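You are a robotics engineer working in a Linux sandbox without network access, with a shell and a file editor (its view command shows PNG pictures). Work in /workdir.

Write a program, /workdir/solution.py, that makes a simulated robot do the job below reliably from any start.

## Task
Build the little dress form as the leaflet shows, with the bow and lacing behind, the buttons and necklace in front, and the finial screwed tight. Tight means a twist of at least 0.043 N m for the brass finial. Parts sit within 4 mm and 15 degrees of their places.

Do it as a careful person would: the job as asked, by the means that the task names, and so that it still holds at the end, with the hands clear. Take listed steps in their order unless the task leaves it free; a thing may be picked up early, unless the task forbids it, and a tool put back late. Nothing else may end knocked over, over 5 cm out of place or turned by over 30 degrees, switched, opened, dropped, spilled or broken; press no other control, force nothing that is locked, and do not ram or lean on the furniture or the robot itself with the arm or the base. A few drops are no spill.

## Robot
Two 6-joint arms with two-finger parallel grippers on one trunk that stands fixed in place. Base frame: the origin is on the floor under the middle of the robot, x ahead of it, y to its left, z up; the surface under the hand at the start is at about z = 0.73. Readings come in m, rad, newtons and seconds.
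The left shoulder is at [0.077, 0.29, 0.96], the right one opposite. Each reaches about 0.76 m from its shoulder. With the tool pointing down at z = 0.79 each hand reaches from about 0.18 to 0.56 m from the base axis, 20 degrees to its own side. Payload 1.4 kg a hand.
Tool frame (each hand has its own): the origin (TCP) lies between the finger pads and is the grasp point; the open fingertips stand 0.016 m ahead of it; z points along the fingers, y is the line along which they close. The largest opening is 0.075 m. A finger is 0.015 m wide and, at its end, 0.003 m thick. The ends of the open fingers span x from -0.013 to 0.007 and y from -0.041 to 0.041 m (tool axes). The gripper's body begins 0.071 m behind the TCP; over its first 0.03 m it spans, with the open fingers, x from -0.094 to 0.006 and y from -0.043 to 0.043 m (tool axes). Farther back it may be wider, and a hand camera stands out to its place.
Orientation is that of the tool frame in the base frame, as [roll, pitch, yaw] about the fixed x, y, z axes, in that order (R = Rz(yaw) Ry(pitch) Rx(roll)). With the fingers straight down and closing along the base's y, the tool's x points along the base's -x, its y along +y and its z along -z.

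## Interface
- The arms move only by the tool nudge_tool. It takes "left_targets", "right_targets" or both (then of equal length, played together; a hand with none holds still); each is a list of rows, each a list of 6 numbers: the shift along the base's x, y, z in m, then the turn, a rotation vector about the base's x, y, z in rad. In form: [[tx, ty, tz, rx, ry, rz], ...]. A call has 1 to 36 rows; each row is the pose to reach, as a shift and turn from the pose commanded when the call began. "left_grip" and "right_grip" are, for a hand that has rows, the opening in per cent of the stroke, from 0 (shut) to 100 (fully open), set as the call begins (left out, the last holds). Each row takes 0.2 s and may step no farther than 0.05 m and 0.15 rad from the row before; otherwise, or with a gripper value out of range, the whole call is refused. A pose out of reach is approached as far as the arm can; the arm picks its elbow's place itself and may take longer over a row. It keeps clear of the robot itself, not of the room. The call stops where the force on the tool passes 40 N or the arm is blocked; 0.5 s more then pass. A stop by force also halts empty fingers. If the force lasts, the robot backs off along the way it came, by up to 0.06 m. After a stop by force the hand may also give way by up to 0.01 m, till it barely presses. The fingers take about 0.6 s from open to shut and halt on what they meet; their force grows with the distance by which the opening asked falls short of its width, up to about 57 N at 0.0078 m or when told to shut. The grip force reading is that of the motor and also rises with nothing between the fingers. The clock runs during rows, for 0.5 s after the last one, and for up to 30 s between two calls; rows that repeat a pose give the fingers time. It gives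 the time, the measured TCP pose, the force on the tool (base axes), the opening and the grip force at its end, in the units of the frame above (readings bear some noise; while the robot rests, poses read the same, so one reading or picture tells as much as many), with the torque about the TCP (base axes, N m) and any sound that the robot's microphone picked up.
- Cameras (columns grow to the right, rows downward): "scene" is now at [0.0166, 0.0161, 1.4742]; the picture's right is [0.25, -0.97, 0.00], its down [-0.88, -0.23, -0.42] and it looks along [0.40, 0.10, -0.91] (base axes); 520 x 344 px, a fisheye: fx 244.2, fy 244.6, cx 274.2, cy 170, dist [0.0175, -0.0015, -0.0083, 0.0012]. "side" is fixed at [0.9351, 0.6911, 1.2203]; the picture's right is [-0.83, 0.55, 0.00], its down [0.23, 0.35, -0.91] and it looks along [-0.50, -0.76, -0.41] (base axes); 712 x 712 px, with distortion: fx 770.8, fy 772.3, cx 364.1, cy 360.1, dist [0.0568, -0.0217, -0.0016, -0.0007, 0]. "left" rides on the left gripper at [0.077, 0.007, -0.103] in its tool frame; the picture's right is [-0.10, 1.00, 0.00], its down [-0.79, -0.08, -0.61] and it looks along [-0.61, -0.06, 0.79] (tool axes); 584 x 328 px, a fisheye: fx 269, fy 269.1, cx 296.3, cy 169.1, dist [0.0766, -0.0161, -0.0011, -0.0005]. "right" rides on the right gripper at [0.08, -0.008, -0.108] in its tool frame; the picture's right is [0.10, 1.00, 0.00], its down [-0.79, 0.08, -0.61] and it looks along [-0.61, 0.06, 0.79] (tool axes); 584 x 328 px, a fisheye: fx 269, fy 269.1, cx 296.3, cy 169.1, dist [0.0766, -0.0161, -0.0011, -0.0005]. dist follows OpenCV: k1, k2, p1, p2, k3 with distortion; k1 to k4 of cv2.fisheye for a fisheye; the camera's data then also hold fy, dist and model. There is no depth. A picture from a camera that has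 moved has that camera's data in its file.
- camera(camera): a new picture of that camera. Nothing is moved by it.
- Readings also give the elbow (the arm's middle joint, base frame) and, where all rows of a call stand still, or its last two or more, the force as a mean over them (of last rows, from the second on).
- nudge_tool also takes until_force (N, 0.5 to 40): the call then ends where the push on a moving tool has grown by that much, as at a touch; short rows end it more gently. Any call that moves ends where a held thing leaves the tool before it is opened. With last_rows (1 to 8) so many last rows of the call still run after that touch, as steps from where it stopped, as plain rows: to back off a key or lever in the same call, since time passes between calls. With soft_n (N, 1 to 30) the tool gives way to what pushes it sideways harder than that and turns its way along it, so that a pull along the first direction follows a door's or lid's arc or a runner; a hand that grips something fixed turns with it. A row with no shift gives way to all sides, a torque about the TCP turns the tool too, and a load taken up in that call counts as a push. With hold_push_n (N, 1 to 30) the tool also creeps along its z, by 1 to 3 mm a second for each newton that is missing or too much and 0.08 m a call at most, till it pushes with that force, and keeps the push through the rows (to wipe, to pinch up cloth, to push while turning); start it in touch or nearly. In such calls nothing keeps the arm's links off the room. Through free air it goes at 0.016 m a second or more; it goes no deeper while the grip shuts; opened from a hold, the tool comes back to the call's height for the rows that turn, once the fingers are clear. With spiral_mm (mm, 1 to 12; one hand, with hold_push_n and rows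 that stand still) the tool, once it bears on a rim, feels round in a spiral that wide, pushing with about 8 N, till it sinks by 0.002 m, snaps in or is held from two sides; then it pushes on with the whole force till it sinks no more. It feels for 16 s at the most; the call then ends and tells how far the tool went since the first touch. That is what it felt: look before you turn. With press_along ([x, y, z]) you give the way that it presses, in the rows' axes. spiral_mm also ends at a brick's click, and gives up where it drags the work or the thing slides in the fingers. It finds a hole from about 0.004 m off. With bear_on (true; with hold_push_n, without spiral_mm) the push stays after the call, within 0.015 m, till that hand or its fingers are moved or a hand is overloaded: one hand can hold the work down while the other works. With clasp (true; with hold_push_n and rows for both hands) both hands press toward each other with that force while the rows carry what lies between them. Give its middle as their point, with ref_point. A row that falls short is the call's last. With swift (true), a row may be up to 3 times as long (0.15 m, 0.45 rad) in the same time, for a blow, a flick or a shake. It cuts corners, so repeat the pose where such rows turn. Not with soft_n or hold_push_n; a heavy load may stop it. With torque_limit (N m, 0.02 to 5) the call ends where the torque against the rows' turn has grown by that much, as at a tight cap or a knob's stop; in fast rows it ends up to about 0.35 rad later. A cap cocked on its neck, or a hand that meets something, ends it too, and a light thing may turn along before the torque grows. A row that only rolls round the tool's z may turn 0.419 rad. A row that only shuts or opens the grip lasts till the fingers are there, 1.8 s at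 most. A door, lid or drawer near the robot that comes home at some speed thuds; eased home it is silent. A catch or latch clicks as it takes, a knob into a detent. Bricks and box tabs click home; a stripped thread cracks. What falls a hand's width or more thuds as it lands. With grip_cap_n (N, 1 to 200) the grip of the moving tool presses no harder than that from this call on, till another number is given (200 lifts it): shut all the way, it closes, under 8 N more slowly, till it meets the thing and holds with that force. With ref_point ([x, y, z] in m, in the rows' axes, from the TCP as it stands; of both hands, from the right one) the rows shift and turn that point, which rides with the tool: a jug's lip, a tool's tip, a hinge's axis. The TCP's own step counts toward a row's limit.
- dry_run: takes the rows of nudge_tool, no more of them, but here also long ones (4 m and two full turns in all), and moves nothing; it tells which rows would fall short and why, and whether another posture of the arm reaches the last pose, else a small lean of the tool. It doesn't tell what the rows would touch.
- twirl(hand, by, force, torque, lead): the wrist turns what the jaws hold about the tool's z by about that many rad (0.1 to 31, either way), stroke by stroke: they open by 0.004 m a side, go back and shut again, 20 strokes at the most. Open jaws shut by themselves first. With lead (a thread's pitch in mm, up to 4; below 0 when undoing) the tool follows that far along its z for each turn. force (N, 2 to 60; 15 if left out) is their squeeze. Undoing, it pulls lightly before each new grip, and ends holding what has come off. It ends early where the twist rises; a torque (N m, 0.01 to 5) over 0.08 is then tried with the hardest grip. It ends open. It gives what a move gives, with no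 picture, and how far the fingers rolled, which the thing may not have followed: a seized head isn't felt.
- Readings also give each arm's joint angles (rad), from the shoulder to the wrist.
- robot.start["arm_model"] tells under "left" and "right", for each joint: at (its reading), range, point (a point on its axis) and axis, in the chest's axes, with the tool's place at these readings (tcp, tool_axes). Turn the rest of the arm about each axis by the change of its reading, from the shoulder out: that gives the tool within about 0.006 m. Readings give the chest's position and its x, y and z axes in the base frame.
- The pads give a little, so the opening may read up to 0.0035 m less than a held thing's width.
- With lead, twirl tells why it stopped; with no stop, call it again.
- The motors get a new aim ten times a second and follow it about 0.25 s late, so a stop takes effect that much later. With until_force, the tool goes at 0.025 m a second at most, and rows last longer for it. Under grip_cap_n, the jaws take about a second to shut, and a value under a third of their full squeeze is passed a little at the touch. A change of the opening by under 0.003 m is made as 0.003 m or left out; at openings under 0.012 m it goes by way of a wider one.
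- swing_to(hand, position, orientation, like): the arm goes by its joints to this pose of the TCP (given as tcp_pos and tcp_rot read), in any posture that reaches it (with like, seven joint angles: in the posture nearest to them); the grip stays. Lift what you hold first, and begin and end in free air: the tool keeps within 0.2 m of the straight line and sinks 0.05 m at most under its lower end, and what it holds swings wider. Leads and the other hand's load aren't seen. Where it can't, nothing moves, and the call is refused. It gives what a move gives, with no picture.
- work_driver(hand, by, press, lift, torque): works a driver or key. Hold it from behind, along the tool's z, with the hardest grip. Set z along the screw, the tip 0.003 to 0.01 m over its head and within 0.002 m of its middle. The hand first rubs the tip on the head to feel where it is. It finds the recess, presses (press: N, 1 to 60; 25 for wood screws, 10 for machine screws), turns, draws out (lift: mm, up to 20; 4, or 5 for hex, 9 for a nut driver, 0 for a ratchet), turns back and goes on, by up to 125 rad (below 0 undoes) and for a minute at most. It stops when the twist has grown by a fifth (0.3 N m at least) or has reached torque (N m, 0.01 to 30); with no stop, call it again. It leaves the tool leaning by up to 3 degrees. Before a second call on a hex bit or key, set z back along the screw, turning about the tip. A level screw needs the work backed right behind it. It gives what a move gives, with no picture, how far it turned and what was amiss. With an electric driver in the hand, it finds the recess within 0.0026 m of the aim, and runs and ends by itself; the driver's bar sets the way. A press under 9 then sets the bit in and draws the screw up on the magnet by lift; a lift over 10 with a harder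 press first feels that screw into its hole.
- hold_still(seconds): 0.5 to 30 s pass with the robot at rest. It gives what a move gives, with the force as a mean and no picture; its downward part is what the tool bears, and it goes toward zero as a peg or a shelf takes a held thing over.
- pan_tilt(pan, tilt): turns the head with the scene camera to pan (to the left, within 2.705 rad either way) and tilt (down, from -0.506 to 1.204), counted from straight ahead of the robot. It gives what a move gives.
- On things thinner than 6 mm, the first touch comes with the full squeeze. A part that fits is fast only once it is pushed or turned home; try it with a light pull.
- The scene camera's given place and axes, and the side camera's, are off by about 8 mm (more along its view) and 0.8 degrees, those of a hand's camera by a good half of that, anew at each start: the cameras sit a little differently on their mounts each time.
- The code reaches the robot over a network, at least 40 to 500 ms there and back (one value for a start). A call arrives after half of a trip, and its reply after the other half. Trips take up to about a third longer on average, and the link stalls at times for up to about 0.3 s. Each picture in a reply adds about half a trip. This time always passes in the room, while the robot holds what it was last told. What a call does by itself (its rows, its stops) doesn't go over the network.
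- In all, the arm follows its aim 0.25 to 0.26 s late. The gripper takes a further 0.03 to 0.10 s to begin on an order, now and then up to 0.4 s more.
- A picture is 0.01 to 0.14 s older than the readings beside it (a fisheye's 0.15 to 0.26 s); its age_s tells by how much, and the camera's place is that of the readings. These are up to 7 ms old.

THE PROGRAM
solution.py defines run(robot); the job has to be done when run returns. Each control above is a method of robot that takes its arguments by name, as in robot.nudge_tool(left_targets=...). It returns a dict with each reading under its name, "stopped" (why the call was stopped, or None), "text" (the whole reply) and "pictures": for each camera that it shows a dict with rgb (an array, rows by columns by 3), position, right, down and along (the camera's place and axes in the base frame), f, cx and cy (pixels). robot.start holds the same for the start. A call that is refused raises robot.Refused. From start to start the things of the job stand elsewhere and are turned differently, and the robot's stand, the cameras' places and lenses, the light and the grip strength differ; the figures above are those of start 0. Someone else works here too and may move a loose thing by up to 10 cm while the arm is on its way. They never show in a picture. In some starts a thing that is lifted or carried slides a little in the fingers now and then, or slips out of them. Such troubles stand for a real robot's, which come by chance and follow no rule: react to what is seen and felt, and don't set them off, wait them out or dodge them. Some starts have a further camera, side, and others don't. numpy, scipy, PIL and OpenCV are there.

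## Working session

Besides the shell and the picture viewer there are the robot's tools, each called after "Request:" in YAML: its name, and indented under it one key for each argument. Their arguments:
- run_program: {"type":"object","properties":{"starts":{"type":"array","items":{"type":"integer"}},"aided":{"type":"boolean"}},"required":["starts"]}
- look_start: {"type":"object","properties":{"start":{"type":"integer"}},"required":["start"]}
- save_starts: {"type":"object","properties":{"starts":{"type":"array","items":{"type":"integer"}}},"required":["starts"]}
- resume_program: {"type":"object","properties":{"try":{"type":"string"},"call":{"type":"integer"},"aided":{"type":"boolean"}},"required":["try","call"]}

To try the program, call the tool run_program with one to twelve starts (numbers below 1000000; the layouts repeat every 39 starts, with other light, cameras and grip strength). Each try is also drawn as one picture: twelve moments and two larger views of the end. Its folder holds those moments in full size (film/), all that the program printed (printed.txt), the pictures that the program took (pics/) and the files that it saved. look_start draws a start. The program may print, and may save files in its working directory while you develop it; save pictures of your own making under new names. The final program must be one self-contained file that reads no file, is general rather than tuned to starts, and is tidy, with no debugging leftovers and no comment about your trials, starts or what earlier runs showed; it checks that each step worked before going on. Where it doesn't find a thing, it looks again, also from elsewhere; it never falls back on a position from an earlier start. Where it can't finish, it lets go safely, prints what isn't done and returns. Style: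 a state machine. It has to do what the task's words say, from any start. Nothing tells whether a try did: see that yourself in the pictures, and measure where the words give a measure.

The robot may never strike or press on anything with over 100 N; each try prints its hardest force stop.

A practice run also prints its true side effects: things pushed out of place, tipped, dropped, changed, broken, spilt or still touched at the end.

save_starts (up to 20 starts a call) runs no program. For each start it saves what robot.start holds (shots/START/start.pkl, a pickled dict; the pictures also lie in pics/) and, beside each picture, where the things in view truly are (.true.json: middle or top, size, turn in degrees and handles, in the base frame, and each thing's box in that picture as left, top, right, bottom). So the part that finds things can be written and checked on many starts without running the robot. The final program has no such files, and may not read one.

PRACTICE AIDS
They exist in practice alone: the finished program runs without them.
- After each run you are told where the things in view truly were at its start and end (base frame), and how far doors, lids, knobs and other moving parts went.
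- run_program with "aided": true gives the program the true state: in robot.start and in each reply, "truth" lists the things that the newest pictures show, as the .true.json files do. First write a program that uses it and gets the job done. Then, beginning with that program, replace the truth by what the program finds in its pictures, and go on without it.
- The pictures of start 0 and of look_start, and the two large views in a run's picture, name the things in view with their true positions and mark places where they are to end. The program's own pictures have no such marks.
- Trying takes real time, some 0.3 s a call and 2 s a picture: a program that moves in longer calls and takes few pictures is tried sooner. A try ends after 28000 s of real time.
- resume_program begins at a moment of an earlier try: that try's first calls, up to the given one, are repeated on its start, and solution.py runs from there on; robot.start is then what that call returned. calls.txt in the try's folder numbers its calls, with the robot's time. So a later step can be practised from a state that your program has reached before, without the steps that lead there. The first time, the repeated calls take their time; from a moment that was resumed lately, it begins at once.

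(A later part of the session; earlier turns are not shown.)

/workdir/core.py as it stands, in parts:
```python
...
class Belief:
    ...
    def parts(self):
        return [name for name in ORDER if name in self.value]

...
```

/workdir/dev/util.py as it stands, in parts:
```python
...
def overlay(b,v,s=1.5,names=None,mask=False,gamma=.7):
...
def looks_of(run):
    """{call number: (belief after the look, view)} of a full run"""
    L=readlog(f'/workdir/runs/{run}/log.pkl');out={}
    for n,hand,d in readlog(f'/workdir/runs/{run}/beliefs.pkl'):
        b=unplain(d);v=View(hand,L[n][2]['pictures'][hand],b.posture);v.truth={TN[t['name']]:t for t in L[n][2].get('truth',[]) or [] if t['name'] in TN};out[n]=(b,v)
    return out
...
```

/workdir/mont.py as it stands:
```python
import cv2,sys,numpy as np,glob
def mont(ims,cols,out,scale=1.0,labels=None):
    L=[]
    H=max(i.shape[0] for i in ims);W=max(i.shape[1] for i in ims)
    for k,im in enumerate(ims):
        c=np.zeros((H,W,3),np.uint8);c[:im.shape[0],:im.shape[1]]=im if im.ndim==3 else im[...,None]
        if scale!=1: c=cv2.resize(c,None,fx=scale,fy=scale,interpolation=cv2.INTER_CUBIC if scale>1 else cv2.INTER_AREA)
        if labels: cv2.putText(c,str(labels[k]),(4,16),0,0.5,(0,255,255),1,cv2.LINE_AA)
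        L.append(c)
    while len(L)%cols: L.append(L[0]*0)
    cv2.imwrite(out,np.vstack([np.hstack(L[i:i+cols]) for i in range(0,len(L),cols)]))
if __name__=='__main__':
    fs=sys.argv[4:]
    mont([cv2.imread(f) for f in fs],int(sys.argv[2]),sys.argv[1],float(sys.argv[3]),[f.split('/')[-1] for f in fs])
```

```bash
cd /workdir; grep -v "glide\|travel" runs/031_start8/notes.txt | awk '/STATE screw/{c++} c>=14' | cut -c1-330 | head -120
```

```text
[511 t759 c117] STATE screw 
[513 t764 c117] grip l 30 -> 29.5
[515 t768 c117] look r rig:0.99/0.96/108 boa:0.53/0.37/106 || foo(7.2,3.3,0.8|6|0/0) bus(6.9,2.9,-0.6|0|0/0) nec(7.7,2.5,-1.3|-0|0/0) fin(7.8,2.5,-1.5|29|0/0)
[515 t768 c118] twist [-5.7 -5.7 -5.7 -4.9 -5.6 -4.6 -5.  -5.5] wind 5.4 thread 1.1 [('cas', -135.0), ('lar', -141.0), ('mid', 124.0), ('sma', -152.0), ('bus', -168.0), ('nec', -173.0)] foo(7.2,3.4,0.8|6|0/0) bus(6.4,2.3,-0.6|2|1/0) nec(7.3,1.8,-1.3|1|1/0) fin(7.4,1.6,-1.5|30|1/0)
[516 t768 c118] look l lef:0.99/0.95/108 boa:0.98/0.92/63 bus:0.93/0.70/90 nec:0.98/0.80/69 fin:0.93/0.54/66 || foo(7.2,3.4,0.8|6|0/0) bus(6.5,2.6,-0.6|0|0/0) nec(7.3,2.2,-1.3|-0|0/0) fin(7.4,2.1,-1.5|29|0/0)
[518 t770 c118] look l lef:0.99/0.93/108 boa:0.99/0.92/64 bus:0.94/0.72/89 nec:0.98/0.79/68 fin:0.93/0.52/66 || foo(7.3,3.4,0.8|6|0/0) bus(6.5,2.7,-0.6|0|0/0) nec(7.3,2.2,-1.4|-0|0/0) fin(7.4,2.1,-1.6|29|0/0)
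[519 t771 c118] grip l 14 -> 16.6
[520 t772 c118] grip l 0 -> 16.3
[520 t772 c118] STATE screw 
[522 t777 c118] grip l 30 -> 29.4
[524 t781 c118] look r rig:0.99/0.95/108 boa:0.53/0.35/106 || foo(7.3,3.4,0.8|6|0/0) bus(7.0,3.0,-0.6|0|0/0) nec(7.8,2.6,-1.4|1|0/0) fin(7.8,2.5,-1.9|43|0/0)
[524 t781 c119] twist [-5.7 -5.7 -5.7 -5.1 -5.7 -4.9 -5.3 -5.5] wind 5.5 thread 0.7 [('cas', -135.0), ('lar', -141.0), ('mid', 123.0), ('sma', -152.0), ('bus', -168.0), ('nec', -174.0)] foo(7.3,3.5,0.8|6|0/0) bus(6.5,2.4,-0.6|1|0/0) nec(7.4,1.9,-1.4|1|1/0) fin(7.5,1.8,-1.8|43|1/0)
[525 t781 c119] look l lef:0.99/0.92/108 boa:0.99/0.91/66 bus:0.93/0.70/89 nec:0.98/0.83/66 fin:0.93/0.48/65 || foo(7.3,3.5,0.8|6|0/0) bus(6.6,2.7,-0.6|0|0/0) nec(7.4,2.3,-1.4|1|0/0) fin(7.5,2.2,-1.8|43|0/0)
[526 t783 c119] grip l 14 -> 16.3
[527 t784 c119] grip l 0 -> 16.1
[527 t784 c119] STATE screw 
[529 t789 c119] grip l 30 -> 29.1
[531 t793 c119] look r rig:0.99/0.96/108 boa:0.54/0.37/106 || foo(7.3,3.5,0.8|6|0/0) bus(7.0,3.1,-0.6|0|0/0) nec(7.8,2.7,-1.4|-0|0/0) fin(7.9,2.6,-1.1|-34|0/0)
[531 t793 c119] twist [-5.8 -5.8 -5.6 -5.1 -5.8 -5.  -5.1 -5.5] wind 5.5 thread 0.5 [('cas', -135.0), ('lar', -141.0), ('mid', 123.0), ('sma', -152.0), ('bus', -168.0), ('nec', -173.0)] foo(7.3,3.5,0.8|6|0/0) bus(6.7,2.5,-0.6|0|1/0) nec(7.7,2.0,-1.4|-0|1/0) fin(7.8,1.9,-1.1|-34|1/0)
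[532 t793 c120] look l lef:0.99/0.94/108 boa:0.98/0.92/64 bus:0.95/0.73/88 nec:0.99/0.81/62 fin:0.91/0.47/66 || foo(7.3,3.5,0.8|6|0/0) bus(6.7,2.8,-0.6|-0|1/0) nec(7.7,2.3,-1.4|-1|1/0) fin(7.9,2.2,-1.1|-35|1/0)
[533 t795 c120] grip l 14 -> 16.5
[534 t796 c120] grip l 0 -> 16.2
[534 t796 c120] STATE screw 
[536 t798 c120] look r rig:0.99/0.96/108 boa:0.54/0.36/106 || foo(7.3,3.6,0.8|6|0/0) bus(6.7,1.8,-0.6|1|1/0) nec(7.7,1.3,-1.4|1|1/0) fin(7.9,1.2,-1.2|-0|1/0)
[536 t798 c120] twist [-5.8 -5.8 -5.5 -5.1 -5.6 -5.2 -5.5 -5.5] wind 5.4 thread 0.4 [('cas', -135.0), ('lar', -141.0), ('mid', 123.0), ('sma', -152.0), ('bus', -169.0), ('nec', -174.0)] foo(7.3,3.6,0.8|6|0/0) bus(6.6,2.2,-0.6|1|1/0) nec(7.7,1.8,-1.4|0|1/0) fin(7.8,1.7,-1.2|-1|1/0)
[538 t800 c120] look r rig:0.99/0.96/108 boa:0.54/0.36/106 || foo(7.3,3.6,0.8|6|0/0) bus(6.6,1.2,-0.6|2|1/1) nec(6.7,0.8,-1.4|2|1/0) fin(6.9,0.8,-1.3|35|1/0)
[538 t800 c121] twist [-5.9 -5.8 -5.3 -4.7 -5.8 -5.6 -5.4 -5.4] wind 5.2 thread 0.3 [('cas', -135.0), ('lar', -142.0), ('mid', 123.0), ('sma', -152.0), ('bus', -169.0), ('nec', -175.0)] foo(7.3,3.6,0.8|5|0/0) bus(7.0,2.0,-0.6|1|1/1) nec(7.2,1.7,-1.4|1|1/0) fin(7.5,1.7,-1.3|34|1/0)
[540 t803 c121] look r rig:0.99/0.96/108 boa:0.52/0.36/106 || foo(7.3,3.6,0.8|5|0/0) bus(6.9,2.0,-0.6|3|1/1) nec(8.3,1.7,-1.4|4|1/0) fin(8.5,1.8,-1.4|-18|1/0)
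[540 t803 c121] twist [-5.9 -5.9 -5.3 -4.9 -5.7 -5.2 -5.1 -5.2] wind 5.2 thread 0.2 [('cas', -135.0), ('lar', -142.0), ('mid', 123.0), ('sma', -153.0), ('bus', -169.0), ('nec', -175.0)] foo(7.4,3.7,0.8|5|0/0) bus(6.6,2.1,-0.6|1|1/1) nec(7.8,1.7,-1.3|2|1/0) fin(8.1,1.7,-1.4|-20|1/0)
[541 t805 c121] grip l 30 -> 29.3
[543 t809 c121] look r rig:0.99/0.95/108 boa:0.54/0.36/106 || foo(7.4,3.7,0.8|5|0/0) bus(6.9,3.6,-0.6|1|0/0) nec(7.9,3.2,-1.3|0|0/0) fin(8.0,3.2,-1.4|-22|0/0)
[543 t809 c122] twist [-5.8 -5.9 -5.3 -4.9 -6.2 -5.3 -5.2 -5.5] wind 5.3 thread 0.2 [('cas', -135.0), ('lar', -142.0), ('mid', 123.0), ('sma', -152.0), ('bus', -169.0), ('nec', -174.0)] foo(7.4,3.7,0.8|5|0/0) bus(6.7,2.6,-0.6|1|1/0) nec(7.7,2.0,-1.3|0|1/0) fin(7.8,1.9,-1.4|-22|1/0)
[544 t809 c122] look l lef:0.99/0.90/108 boa:0.99/0.90/66 bus:0.94/0.75/87 nec:0.99/0.84/56 fin:0.93/0.50/67 || foo(7.4,3.7,0.8|5|0/0) bus(6.7,2.9,-0.6|0|0/0) nec(7.7,2.4,-1.4|-0|1/0) fin(7.8,2.3,-1.4|-22|1/0)
[546 t811 c122] look l lef:0.99/0.90/108 boa:0.99/0.92/67 bus:0.94/0.69/89 nec:0.99/0.86/53 fin:0.93/0.47/66 || foo(7.4,3.7,0.8|5|0/0) bus(6.7,2.9,-0.6|1|0/0) nec(7.7,2.4,-1.4|0|1/0) fin(7.8,2.3,-1.4|-22|1/0)
[547 t812 c122] grip l 14 -> 16.6
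[548 t813 c122] grip l 0 -> 16.3
[548 t813 c122] STATE screw 
[550 t815 c122] look r rig:0.99/0.96/108 boa:0.56/0.37/106 || foo(7.4,3.7,0.8|5|0/0) bus(5.7,2.9,-0.6|1|0/0) nec(6.7,2.4,-1.4|0|1/0) fin(6.8,2.4,-1.5|13|1/0)
[550 t815 c123] twist [-5.7 -5.8 -5.4 -4.8 -5.9 -5.1 -5.4 -5.5] wind 5.2 thread 0.0 [('cas', -135.0), ('lar', -142.0), ('mid', 123.0), ('sma', -153.0), ('bus', -169.0), ('nec', -174.0)] foo(7.4,3.7,0.8|5|0/0) bus(6.5,2.1,-0.6|1|1/0) nec(7.7,1.5,-1.4|1|1/0) fin(7.9,1.3,-1.5|14|1/0)
[552 t818 c123] look r rig:0.99/0.95/108 boa:0.55/0.37/106 || foo(7.5,3.7,0.8|5|0/0) bus(6.4,0.2,-0.6|8|1/0) nec(7.7,0.6,-1.4|7|1/0) fin(7.9,0.4,-1.6|-40|1/0)
[552 t818 c123] twist [-7.8 -7.7 -5.5 -4.6 -5.1 -5.5 -5.6 -5.2] wind 5.6 thread -0.0 [('cas', -135.0), ('lar', -146.0), ('mid', 118.0), ('sma', -157.0), ('bus', -174.0), ('nec', -179.0)] foo(7.5,3.7,0.8|5|0/0) bus(6.5,1.4,-0.6|2|1/0) nec(7.5,1.9,-1.4|2|1/0) fin(7.8,1.8,-1.6|45|1/0)
[554 t820 c124] look r rig:0.99/0.95/108 boa:0.56/0.38/106 || foo(7.5,3.8,0.8|5|0/0) bus(6.4,1.4,-0.6|5|1/1) nec(7.6,0.9,-1.4|5|1/0) fin(7.8,0.9,-1.6|-8|1/0)
[554 t820 c124] twist [-7.8 -7.7 -5.9 -4.4 -5.8 -5.9 -5.9 -5.6] wind 5.7 thread -0.0 [('cas', -135.0), ('lar', -147.0), ('mid', 118.0), ('sma', -158.0), ('bus', -175.0), ('nec', 180.0)] foo(7.5,3.7,0.8|4|0/0) bus(6.5,2.0,-0.6|1|1/1) nec(7.4,1.5,-1.3|0|1/0) fin(7.6,1.5,-1.6|-13|1/0)
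[555 t822 c124] grip l 30 -> 29.4
[557 t826 c124] look r rig:0.99/0.96/108 boa:0.57/0.39/106 || foo(7.5,3.8,0.8|4|0/0) bus(7.4,3.6,-0.6|4|0/0) nec(7.3,3.2,-1.3|3|0/0) fin(7.4,3.2,-1.5|-10|0/0)
[557 t826 c125] twist [-7.4 -7.5 -5.4 -4.5 -5.4 -5.4 -5.2 -5.5] wind 5.5 thread -0.0 [('cas', -135.0), ('lar', -146.0), ('mid', 118.0), ('sma', -157.0), ('bus', -173.0), ('nec', -178.0)] foo(7.5,3.8,0.8|4|0/0) bus(7.2,2.8,-0.6|1|1/0) nec(7.0,2.2,-1.3|0|1/0) fin(7.0,2.0,-1.5|-13|1/0)
[558 t826 c125] look l lef:0.99/0.92/108 boa:0.97/0.87/67 bus:0.92/0.67/88 nec:0.99/0.88/52 fin:0.92/0.51/67 || foo(7.5,3.7,0.8|4|0/0) bus(7.2,3.1,-0.6|1|1/0) nec(7.0,2.6,-1.3|0|1/0) fin(7.1,2.5,-1.6|-13|1/0)
[559 t828 c125] grip l 14 -> 16.9
[560 t829 c125] grip l 0 -> 16.6
[560 t829 c125] STATE screw 
[562 t831 c125] look r rig:0.99/0.96/108 boa:0.57/0.38/106 || foo(7.6,3.8,0.8|4|0/0) bus(6.1,2.1,-0.6|3|1/0) nec(6.0,2.5,-1.3|4|1/0) fin(6.2,2.4,-1.6|24|1/0)
[562 t831 c125] twist [-7.3 -7.3 -5.6 -4.3 -5.4 -5.5 -5.4 -5.5] wind 5.4 thread -0.1 [('cas', -135.0), ('lar', -146.0), ('mid', 118.0), ('sma', -157.0), ('bus', -173.0), ('nec', -179.0)] foo(7.6,3.8,0.8|3|0/0) bus(6.6,1.8,-0.6|1|1/0) nec(6.5,2.2,-1.3|1|1/0) fin(6.7,2.1,-1.6|21|1/0)
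[564 t834 c125] look r rig:0.99/0.96/108 boa:0.57/0.38/106 || foo(7.6,3.8,0.8|3|0/0) bus(6.5,1.8,-0.6|5|1/0) nec(6.6,2.3,-1.3|5|1/0) fin(6.8,2.1,-1.6|-31|1/0)
[564 t834 c126] twist [-7.1 -7.1 -5.6 -4.2 -5.4 -5.7 -5.5 -5.4] wind 5.3 thread -0.1 [('cas', -135.0), ('lar', -146.0), ('mid', 118.0), ('sma', -157.0), ('bus', -174.0), ('nec', -180.0)] foo(7.6,3.8,0.8|3|0/0) bus(6.8,1.7,-0.6|1|1/0) nec(6.9,2.1,-1.3|2|1/0) fin(7.1,1.9,-1.6|-34|1/0)
[566 t836 c126] look r rig:0.99/0.96/108 boa:0.54/0.37/106 || foo(7.6,3.8,0.8|3|0/0) bus(6.7,0.7,-0.6|5|1/1) nec(7.9,0.1,-1.3|5|1/0) fin(8.2,-0.1,-1.6|4|1/0)
[566 t836 c126] twist [-7.  -6.9 -5.6 -4.  -5.2 -5.4 -5.4 -5.3] wind 5.2 thread -0.1 [('cas', -135.0), ('lar', -146.0), ('mid', 118.0), ('sma', -157.0), ('bus', -174.0), ('nec', -180.0)] foo(7.6,3.8,0.8|3|0/0) bus(6.4,1.7,-0.6|2|1/1) nec(7.5,1.2,-1.3|3|1/0) fin(7.7,1.1,-1.6|2|1/0)
[567 t838 c126] grip l 30 -> 29.7
[569 t842 c127] look r rig:0.99/0.95/108 boa:0.57/0.38/106 || foo(7.6,3.8,0.8|3|0/0) bus(6.6,3.6,-0.6|2|0/0) nec(7.4,3.2,-1.3|2|0/0) fin(7.5,3.1,-0.6|1|0/0)
[569 t842 c127] twist [-6.8 -6.8 -5.5 -4.3 -5.3 -5.5 -5.3 -5.5] wind 5.3 thread -0.1 [('cas', -135.0), ('lar', -146.0), ('mid', 118.0), ('sma', -157.0), ('bus', -173.0), ('nec', -178.0)] foo(7.6,3.8,0.8|2|0/0) bus(6.3,2.8,-0.6|1|1/0) nec(7.0,2.2,-1.3|0|1/0) fin(7.1,2.0,-0.6|-1|1/0)
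[570 t842 c127] look l lef:0.99/0.92/108 boa:0.99/0.93/65 bus:0.93/0.66/89 nec:0.99/0.86/53 fin:0.90/0.44/65 || foo(7.6,3.8,0.8|2|0/0) bus(6.3,3.1,-0.6|0|1/0) nec(7.1,2.5,-1.3|-0|1/0) fin(7.2,2.3,-0.9|-1|1/0)
[571 t844 c127] grip l 14 -> 16.9
[572 t845 c127] grip l 0 -> 16.6
[572 t845 c127] STATE screw 
[574 t847 c127] look r rig:0.99/0.96/108 boa:0.59/0.39/106 || foo(7.7,3.8,0.8|2|0/0) bus(5.3,3.0,-0.6|2|1/1) nec(6.1,2.5,-1.3|2|1/0) fin(6.2,2.3,-0.9|35|1/0)
[574 t847 c128] twist [-6.6 -6.7 -5.5 -4.3 -5.3 -5.5 -5.4 -5.5] wind 5.2 thread -0.4 [('cas', -135.0), ('lar', -146.0), ('mid', 118.0), ('sma', -157.0), ('bus', -173.0), ('nec', -179.0)] foo(7.7,3.8,0.8|2|0/0) bus(6.5,2.4,-0.5|1|1/1) nec(7.6,1.6,-1.3|1|1/0) fin(7.8,1.4,-0.9|34|1/0)
[576 t849 c128] look r rig:0.99/0.96/108 boa:0.55/0.38/106 || foo(7.7,3.8,0.8|2|0/0) bus(7.4,1.4,-0.5|4|1/0) nec(7.7,1.7,-1.3|5|1/0) fin(7.9,1.5,-0.9|-18|1/0)
[576 t849 c128] twist [-6.5 -6.5 -5.5 -4.3 -5.4 -5.7 -5.5 -5.2] wind 5.2 thread -0.4 [('cas', -135.0), ('lar', -146.0), ('mid', 118.0), ('sma', -157.0), ('bus', -174.0), ('nec', -180.0)] foo(7.7,3.8,0.8|2|0/0) bus(7.2,1.8,-0.5|1|1/0) nec(7.3,2.2,-1.3|2|1/0) fin(7.5,1.9,-0.9|-21|1/0)
[578 t852 c128] look r rig:0.99/0.96/108 boa:0.56/0.38/106 || foo(7.7,3.9,0.8|2|0/0) bus(7.0,0.8,-0.5|4|1/1) nec(8.3,1.2,-1.3|5|1/0) fin(8.6,1.0,-0.9|17|1/0)
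[578 t852 c129] twist [-6.4 -6.4 -5.7 -4.1 -5.2 -5.5 -5.2 -5.2] wind 5.2 thread -0.4 [('cas', -135.0), ('lar', -146.0), ('mid', 118.0), ('sma', -157.0), ('bus', -174.0), ('nec', -180.0)] foo(7.7,3.9,0.8|2|0/0) bus(6.6,1.5,-0.5|2|1/1) nec(7.7,1.9,-1.3|3|1/0) fin(7.9,1.8,-0.9|15|1/0)
[579 t853 c129] grip l 30 -> 29.7
[581 t857 c129] look r rig:0.99/0.96/108 boa:0.57/0.38/106 || foo(7.7,3.9,0.8|2|0/0) bus(6.7,3.7,-0.6|1|0/0) nec(7.5,3.2,-1.3|1|0/0) fin(7.6,3.1,-0.9|14|0/0)
[581 t857 c129] twist [-6.3 -6.3 -5.5 -4.4 -5.4 -5.5 -5.4 -5.5] wind 5.2 thread -0.4 [('cas', -135.0), ('lar', -146.0), ('mid', 118.0), ('sma', -157.0), ('bus', -173.0), ('nec', -178.0)] foo(7.7,3.9,0.8|1|0/0) bus(6.3,3.0,-0.6|1|1/0) nec(7.2,2.4,-1.3|0|1/0) fin(7.3,2.3,-0.9|13|1/0)
[582 t857 c129] look l lef:0.99/0.94/108 boa:0.96/0.87/66 bus:0.93/0.63/89 nec:0.98/0.80/50 fin:0.92/0.46/66 || foo(7.7,3.8,0.8|1|0/0) bus(6.4,3.2,-0.6|0|1/0) nec(7.1,2.6,-1.3|-0|1/0) fin(7.2,2.5,-1.1|13|1/0)
[583 t859 c129] grip l 14 -> 16.9
[584 t860 c129] grip l 0 -> 16.6
[584 t860 c129] STATE screw 
[586 t862 c130] look r rig:0.99/0.95/108 boa:0.59/0.39/105 || foo(7.7,3.9,0.8|1|0/0) bus(4.3,3.2,-0.6|1|1/1) nec(5.2,3.6,-1.3|1|1/1) fin(5.2,3.5,-1.1|-43|1/1)
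[586 t862 c130] twist [-6.2 -6.3 -5.4 -4.2 -5.1 -4.9 -5.5 -5.5] wind 5.1 thread -0.6 [('cas', -135.0), ('lar', -146.0), ('mid', 118.0), ('sma', -157.0), ('bus', -173.0), ('nec', -179.0)] foo(7.7,3.9,0.8|1|0/0) bus(6.5,2.3,-0.5|2|2/1) nec(7.9,2.6,-1.3|2|2/1) fin(8.3,2.4,-1.2|-42|2/1)
[588 t864 c130] look r rig:0.99/0.96/108 boa:0.58/0.38/106 || foo(7.7,3.9,0.8|1|0/0) bus(7.4,2.4,-0.5|5|2/1) nec(8.0,2.7,-1.3|5|2/0) fin(8.3,2.5,-1.2|-4|2/0)
[588 t864 c131] twist [-6.1 -6.1 -5.6 -4.1 -4.9 -5.  -5.2 -5.1] wind 5.1 thread -0.6 [('cas', -135.0), ('lar', -146.0), ('mid', 118.0), ('sma', -157.0), ('bus', -174.0), ('nec', -179.0)] foo(7.7,3.9,0.8|1|0/0) bus(6.9,2.0,-0.5|3|2/1) nec(7.4,2.1,-1.3|3|2/0) fin(7.8,1.8,-1.2|-6|2/0)
[590 t867 c131] look r rig:0.99/0.95/108 boa:0.57/0.39/106 || foo(7.7,3.9,0.8|1|0/0) bus(7.8,2.1,-0.5|4|2/0) nec(9.4,2.2,-1.3|5|2/0) fin(9.8,1.9,-1.2|30|2/0)
[590 t867 c131] twist [-6.  -6.  -5.9 -4.  -5.4 -5.4 -5.3 -5.1] wind 5.2 thread -0.6 [('cas', -135.0), ('lar', -146.0), ('mid', 118.0), ('sma', -157.0), ('bus', -174.0), ('nec', -180.0)] foo(7.8,3.9,0.8|1|0/0) bus(6.7,2.1,-0.5|2|1/0) nec(7.9,2.2,-1.3|3|1/0) fin(8.1,1.9,-1.2|28|1/0)
[591 t868 c131] grip l 30 -> 29.7
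[593 t872 c131] look r rig:0.99/0.96/108 boa:0.58/0.39/106 || foo(7.8,3.9,0.8|1|0/0) bus(6.7,3.1,-0.5|1|1/0) nec(7.6,2.5,-1.3|1|1/0) fin(7.7,2.4,-1.1|26|1/0)
[593 t872 c132] twist [-6.  -6.  -5.5 -4.4 -5.4 -5.5 -5.5 -5.5] wind 5.1 thread -0.6 [('cas', -135.0), ('lar', -146.0), ('mid', 118.0), ('sma', -157.0), ('bus', -174.0), ('nec', -179.0)] foo(7.8,3.9,0.8|1|0/0) bus(6.4,2.9,-0.5|2|1/0) nec(7.3,2.2,-1.3|1|1/0) fin(7.4,2.0,-1.1|26|1/0)
[594 t872 c132] look l lef:0.99/0.92/108 boa:0.97/0.87/68 bus:0.93/0.69/86 nec:0.99/0.89/44 fin:0.93/0.46/66 || foo(7.8,3.9,0.8|1|0/0) bus(6.4,3.3,-0.6|1|1/0) nec(7.2,2.7,-1.3|1|1/0) fin(7.3,2.6,-1.4|26|1/0)
[596 t874 c132] look l lef:0.99/0.93/108 boa:0.98/0.91/67 bus:0.93/0.67/88 nec:0.98/0.80/48 fin:0.93/0.46/66 || foo(7.8,3.9,0.8|1|0/0) bus(6.4,3.4,-0.6|1|1/0) nec(7.2,2.8,-1.3|0|1/0) fin(7.3,2.7,-1.4|25|1/0)
[597 t876 c132] grip l 14 -> 16.6
[598 t876 c132] grip l 0 -> 16.3
[598 t876 c132] STATE screw 
[600 t878 c132] look r rig:0.99/0.95/108 boa:0.56/0.36/106 || foo(7.8,3.9,0.8|1|0/0) bus(5.4,2.4,-0.6|5|1/1) nec(6.2,1.8,-1.3|8|1/1) fin(6.3,1.7,-1.4|-32|1/1)
[600 t878 c132] twist [-6.4 -6.4 -6.  -5.7 -5.2 -5.5 -5.8 -5.5] wind 6.0 thread -0.9 [('cas', -135.0), ('lar', -147.0), ('mid', 117.0), ('sma', -159.0), ('bus', -178.0), ('nec', 174.0)] foo(7.8,3.9,0.8|1|0/0) bus(6.7,2.4,-0.5|3|1/1) nec(7.7,1.8,-1.3|5|1/1) fin(7.9,1.7,-1.4|-35|1/1)
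[602 t881 c133] look r rig:0.99/0.96/108 boa:0.57/0.39/106 || foo(7.8,3.9,0.8|1|0/0) bus(5.8,1.4,-0.5|15|1/1) nec(7.7,0.8,-1.3|21|1/0) fin(7.9,0.7,-1.4|-2|1/0)
[602 t881 c133] twist [-8.5 -8.6 -7.7 -6.8 -6.3 -7.1 -7.8 -6. ] wind 7.5 thread -0.9 [('cas', -135.0), ('lar', -152.0), ('mid', 110.0), ('sma', -167.0), ('bus', 169.0), ('nec', 157.0)] foo(7.8,3.9,0.8|0|0/0) bus(6.4,3.0,-0.6|3|1/1) nec(7.7,2.6,-1.3|9|1/0) fin(7.9,2.7,-1.4|-14|1/0)
[604 t883 c133] look r rig:0.99/0.95/108 boa:0.59/0.39/106 || foo(7.8,4.0,0.8|0|0/0) bus(6.4,3.1,-0.6|23|1/1) nec(7.7,1.7,-1.3|29|1/0) fin(7.9,1.8,-1.4|7|1/0)
[604 t883 c133] twist [ -8.7  -8.7  -8.4  -6.7 -11.8 -11.8 -10.8  -7.5] wind 7.8 thread -0.9 [('cas', -135.0), ('lar', -158.0), ('mid', 102.0), ('sma', -178.0), ('bus', 150.0), ('nec', 136.0)] foo(7.8,4.0,0.8|-0|0/0) bus(7.3,3.7,-0.6|8|1/1) nec(7.6,2.5,-1.3|14|1/0) fin(7.8,2.7,-1.4|-8|1/0)
[606 t885 c134] look r rig:0.99/0.95/108 boa:0.56/0.39/106 || foo(8.8,3.0,0.8|8|0/0) bus(6.5,3.8,-0.6|32|1/1) nec(8.5,2.6,-1.3|40|1/0) fin(8.7,2.8,-1.4|17|1/0)
[606 t885 c134] twist [ -9.9 -10.   -7.2  -7.7 -11.3 -10.5  -9.7  -7.8] wind 7.9 thread -0.9 [('cas', -143.0), ('lar', -167.0), ('mid', 92.0), ('sma', 172.0), ('bus', 138.0), ('nec', 123.0)] foo(8.7,3.1,0.8|7|0/0) bus(7.6,3.5,-0.6|20|1/1) nec(8.6,2.2,-1.3|27|1/0) fin(8.7,2.4,-1.4|4|1/0)
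[608 t888 c134] grip l 30 -> 29.3
[610 t892 c134] look r rig:0.99/0.96/108 boa:0.56/0.38/106 || foo(8.7,3.1,0.8|7|0/0) bus(9.3,2.7,-0.6|-12|0/0) nec(8.9,3.2,-1.3|-13|0/0) fin(8.9,3.3,-1.4|-36|0/0)
[610 t892 c135] twist [-3.2 -3.  -6.1 -7.5 -2.8 -4.  -3.9 -5.5] wind 6.0 thread -0.9 [('cas', -143.0), ('lar', -136.0), ('mid', 129.0), ('sma', -146.0), ('bus', -162.0), ('nec', -167.0)] foo(8.5,3.2,0.8|8|0/0) bus(7.4,2.1,-0.6|-4|0/0) nec(7.4,2.5,-1.3|-4|0/0) fin(7.4,2.5,-1.4|-27|0/0)
[611 t892 c135] look l lef:0.99/0.93/108 boa:0.98/0.90/64 bus:0.91/0.64/90 nec:0.99/0.82/53 fin:0.94/0.52/68 || foo(8.5,3.2,0.8|8|0/0) bus(7.2,2.2,-0.6|-0|0/0) nec(7.4,2.9,-1.3|-1|0/0) fin(7.4,2.8,-1.5|-24|0/0)
[613 t894 c135] look l lef:0.99/0.93/108 boa:0.97/0.91/68 bus:0.94/0.71/89 nec:0.97/0.83/47 fin:0.95/0.55/55 || foo(8.5,3.2,0.8|8|0/0) bus(7.2,2.3,-0.6|-0|0/0) nec(7.4,3.0,-1.3|-1|0/0) fin(7.5,3.0,-1.6|-24|0/0)
[615 t895 c135] look l lef:0.99/0.93/108 boa:0.98/0.93/68 bus:0.94/0.75/88 nec:0.99/0.83/51 fin:0.95/0.56/55 || foo(8.5,3.2,0.8|8|0/0) bus(7.2,2.4,-0.6|0|0/0) nec(7.5,3.0,-1.3|-0|0/0) fin(7.6,3.0,-1.6|-23|0/0)
[616 t896 c135] grip l 14 -> 16.3
[617 t897 c135] grip l 0 -> 16.1
[617 t897 c135] STATE screw 
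[619 t899 c135] look r rig:0.99/0.96/108 boa:0.61/0.41/106 || foo(8.5,3.3,0.8|8|0/0) bus(5.0,2.6,-0.6|15|0/1) nec(5.5,2.1,-1.3|19|0/1) fin(5.6,1.0,-1.6|-4|0/1)
[619 t899 c136] twist [-10.2 -10.3  -6.3  -6.2  -5.9  -6.   -6.6  -5.5] wind 7.0 thread -1.1 [('cas', -143.0), ('lar', -157.0), ('mid', 107.0), ('sma', -169.0), ('bus', 171.0), ('nec', 162.0)] foo(8.4,3.4,0.8|7|0/0) bus(7.0,2.9,-0.6|1|1/1) nec(7.1,2.3,-1.3|5|1/1) fin(7.4,1.2,-1.6|-18|1/1)
[621 t902 c136] look r rig:0.99/0.95/108 boa:0.57/0.39/106 || foo(8.4,3.4,0.8|7|0/0) bus(4.9,2.0,-0.6|26|1/1) nec(7.1,0.4,-1.3|32|1/1) fin(6.4,0.3,-1.6|9|1/1)
[621 t902 c136] twist [-10.4 -10.5  -8.   -5.6 -11.4 -10.7 -10.   -7. ] wind 7.5 thread -1.1 [('cas', -143.0), ('lar', -164.0), ('mid', 97.0), ('sma', 178.0), ('bus', 149.0), ('nec', 136.0)] foo(8.3,3.4,0.8|6|0/0) bus(6.9,3.6,-0.7|7|2/1) nec(8.2,2.5,-1.3|13|2/1) fin(7.6,2.6,-1.6|-10|2/1)
[623 t904 c136] look r rig:0.99/0.95/108 boa:0.61/0.42/106 || foo(7.3,1.5,0.8|19|0/0) bus(4.9,4.0,-0.7|41|2/1) nec(7.0,2.7,-1.3|-42|2/1) fin(7.4,2.9,-1.6|26|2/1)
[623 t904 c137] twist [-7.9 -7.7 -4.5 -7.2 -6.9 -7.8 -7.8 -7.5] wind 6.2 thread -1.1 [('cas', -156.0), ('lar', -179.0), ('mid', 81.0), ('sma', 161.0), ('bus', 129.0), ('nec', 115.0)] foo(7.4,1.7,0.8|19|0/0) bus(5.4,3.2,-0.6|44|1/1) nec(7.6,1.8,-1.3|-39|1/1) fin(7.9,1.9,-1.6|29|1/1)
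[625 t906 c137] look r rig:0.99/0.95/108 boa:0.59/0.41/106 || foo(6.4,0.7,0.9|33|0/0) bus(4.0,4.4,-0.6|71|1/1) nec(7.6,2.0,-1.3|-10|1/1) fin(7.8,3.1,-1.6|-33|1/1)
[625 t906 c137] twist [ -6.5  -6.3 -10.9  -5.3  -7.3  -6.9  -6.3  -6.2] wind 7.8 thread -1.1 [('cas', -170.0), ('lar', 165.0), ('mid', 64.0), ('sma', 143.0), ('bus', 108.0), ('nec', 93.0)] foo(6.5,0.9,0.9|33|0/0) bus(4.7,3.1,-0.6|65|0/1) nec(7.4,0.4,-1.3|-16|0/1) fin(7.4,1.4,-1.6|-39|0/1)
[627 t910 c137] grip l 30 -> 29.1
[629 t913 c137] look r rig:0.99/0.95/108 boa:0.56/0.39/106 || foo(6.5,0.9,0.9|33|0/0) bus(8.1,0.1,-0.6|-12|0/0) nec(7.4,0.5,-1.3|-13|0/0) fin(7.4,0.5,-1.6|-36|0/0)
[629 t913 c138] twist [-7.6 -7.6 -0.3 -3.8 -4.4 -3.5 -3.4 -5.5] wind 3.1 thread -1.1 [('cas', -170.0), ('lar', -158.0), ('mid', 117.0), ('sma', -157.0), ('bus', -164.0), ('nec', -168.0)] foo(6.6,1.2,0.9|32|0/0) bus(6.4,0.3,-0.6|-4|0/0) nec(6.4,0.7,-1.3|-6|1/0) fin(6.5,0.6,-1.6|-29|1/0)
[630 t913 c138] look l lef:0.99/0.93/108 boa:0.98/0.92/65 bus:0.93/0.68/89 nec:0.99/0.82/50 fin:0.97/0.62/54 || foo(6.6,1.3,0.9|32|0/0) bus(6.4,1.6,-0.6|-2|0/0) nec(6.5,2.2,-1.3|-3|0/0) fin(6.6,2.2,-1.6|-26|0/0)
[632 t915 c138] look l lef:0.99/0.93/108 boa:0.96/0.90/69 bus:0.93/0.72/87 nec:0.99/0.86/47 fin:0.95/0.53/52 || foo(6.7,1.3,0.9|32|0/0) bus(6.4,1.8,-0.6|-1|1/0) nec(6.5,2.3,-1.3|-2|1/0) fin(6.7,2.3,-1.7|-25|1/0)
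```

```bash
cd /workdir; grep "STATE\|DROP\|found" runs/031_start6/notes.txt | cut -c1-220 | head -70
```

```text
[0 t0 c1] STATE find_board 
[7 t8 c2] STATE survey 
[28 t46 c25] found foo:0.85 col:0.70 lar:0.72 mid:0.73 sma:0.72 hip:0.64 cor:0.68 bus:0.77 nec:0.77 fin:0.54
[28 t46 c27] STATE decide 
[28 t46 c28] STATE fetch finial left ease 1.00 tilt 30 skew -30 spot [560.7  57.6] lean 90
[38 t84 c29] STATE stage 
[39 t85 c29] DROP finial [461.7  72.7 776.1]
[41 t88 c29] STATE recover the arm stopped: a held thing left the tool @f:2743 < travel:1521 < g:2699 < put_down:2094 < stage:2562 < g:2699
[45 t100 c29] STATE examine 
[45 t100 c29] STATE decide 
[45 t100 c30] STATE search 
[54 t120 c35] found fin:0.53
[54 t120 c36] STATE decide 
[54 t120 c41] STATE fetch bust right ease 1.00 tilt 30 skew 0 spot [ 382.7 -408.3] lean 0
[65 t144 c43] STATE stage 
[73 t156 c44] STATE decide 
[73 t156 c49] STATE fetch corset right ease 1.00 tilt 30 skew 0 spot [ 598.6 -198.5] lean 0
[82 t174 c51] STATE stage 
[90 t185 c52] STATE decide 
[90 t185 c53] STATE fetch finial left ease 0.99 tilt 30 skew -30 spot [505.1  39.3] lean 90
[100 t200 c54] STATE stage 
[108 t210 c55] STATE decide 
[108 t210 c55] STATE fetch finial left ease 0.22 tilt 45 skew 30 spot [480.2  25.8] lean 21
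[122 t227 c58] STATE stage 
[130 t239 c58] STATE decide 
[130 t239 c59] STATE fetch column right ease 1.00 tilt 30 skew 0 seat
[140 t257 c61] STATE fit 
[156 t280 c63] STATE decide 
[156 t280 c64] STATE recover the large hoop is out of reach as it seems to lie @decide:2553 < g:2699
[160 t296 c65] STATE examine 
[160 t296 c65] STATE decide 
[160 t296 c65] STATE search 
[169 t314 c68] found lar:0.74
[169 t314 c69] STATE decide 
[169 t314 c70] STATE recover the large hoop is out of reach as it seems to lie @decide:2553 < g:2699
[170 t324 c70] STATE examine 
[170 t324 c70] STATE decide 
[170 t324 c70] STATE search 
[179 t343 c73] found lar:0.76
[179 t343 c74] STATE decide 
[179 t343 c76] STATE recover the large hoop is out of reach as it seems to lie @decide:2553 < g:2699
[180 t353 c76] STATE examine 
[180 t353 c76] STATE decide 
[180 t353 c76] STATE search 
[189 t372 c81] found lar:0.74 mid:0.28(MISSING)
[189 t372 c81] STATE decide 
[189 t372 c81] STATE survey 
[211 t419 c96] found mid:0.68
[211 t419 c98] STATE decide 
[211 t419 c99] STATE recover the large hoop is out of reach as it seems to lie @decide:2553 < g:2699
[212 t439 c99] STATE examine 
[212 t439 c99] STATE decide 
[212 t439 c99] STATE search 
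[221 t458 c102] found lar:0.74
[221 t458 c103] STATE decide 
[221 t458 c104] STATE recover the large hoop is out of reach as it seems to lie @decide:2553 < g:2699
[222 t467 c104] STATE examine 
[222 t467 c104] STATE decide 
[222 t467 c104] STATE search 
[231 t486 c107] found lar:0.76
[231 t486 c108] STATE decide 
[231 t486 c108] STATE recover the large hoop is out of reach as it seems to lie @decide:2553 < g:2699
[232 t495 c108] STATE examine 
[232 t495 c108] STATE decide 
[232 t495 c108] STATE search 
[241 t515 c112] found lar:0.74
[241 t515 c113] STATE decide 
[241 t515 c113] STATE recover the large hoop is out of reach as it seems to lie @decide:2553 < g:2699
[242 t524 c113] STATE examine 
[242 t524 c113] STATE decide 
```

```bash
cd /workdir/dev; export OMP_NUM_THREADS=1 OPENBLAS_NUM_THREADS=1; python3 - <<'EOF'
from util import *
L=looks_of('031_start8')
ims=[]
for n in (602,604):
    b,v=L[n];ims.append(overlay(b,v,2.0,names=['board']+b.parts(),mask=True))
cv2.imwrite('/tmp/v.png',np.vstack(ims))
EOF
cat ../src/32_tables.py | tail -22
```

```text
            (21.7, 22.7, 17.8, 1.1), (28, 19.1, 14.6, 0.4)],
    "corset": [(0, 18.9, 14.5, 0.3), (8.8, 16.8, 13, 1.1), (20.9, 20.3, 15.8, -0.1),
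               (32, 23.8, 18.9, -2.6)],
    "bust": [(0, 23.7, 18.8, -2.2), (4.9, 24.1, 20, -3.1), (12.6, 25.5, 18.4, -1.7),
             (19.3, 27.7, 16.1, -0.4), (24.8, 28.4, 13.6, 0.3), (31.2, 17.3, 11.3, 0.3),
             (34, 9.7, 10.3, 0.1)],
    "neck": [(0, 10.6), (6.1, 9.8), (12, 10.2), (14.4, 11.4), (17.1, 11.4), (17.5, 2.8),
             (24.6, 2.9), (26, 1.9)],
    "finial": [(0, 8.5), (9.8, 8.5), (9.9, 4.6), (13.7, 7.8), (17.4, 6.6), (21.6, 1.7)],
}
CAGES = {
    "large hoop": ((65.3, 2.7), (60.3, 13.2), (68.7, 58.2, 0.6, 21.6, 6.5)),
    "middle hoop": ((54.2, 2.7), (48.7, 13.2), (57.4, 46.1, 0.6, 21.6, 6.5)),
    "small hoop": ((42.1, 2.7), (35, 13.2), (46.1, 31.2, 0.6, 21.6, 6.5)),
}
# The pad's edge and the back edge of each shut finger, from the tip on, in the tool frame.
FINGER_EDGES = {
    1: ([(5, 0.3, 16.2), (-5.5, 0.3, 17), (-17.3, 0.1, 3), (-35.3, 1.3, -16.9)],
        [(5.8, 2.7, 15.9), (5.6, 5.4, 2), (5.7, 7.8, -11.4), (5.7, 17.2, -33.7)]),
    -1: ([(4.9, 0.3, 15.9), (-5.1, 0.3, 15.6), (-18, 0.3, 1.6), (-35.3, 1.4, -17.7)],
         [(5.8, 2.7, 16), (5.8, 5.2, 2.1), (5.9, 7.5, -11.3), (6.1, 15, -30.3)]),
}
```

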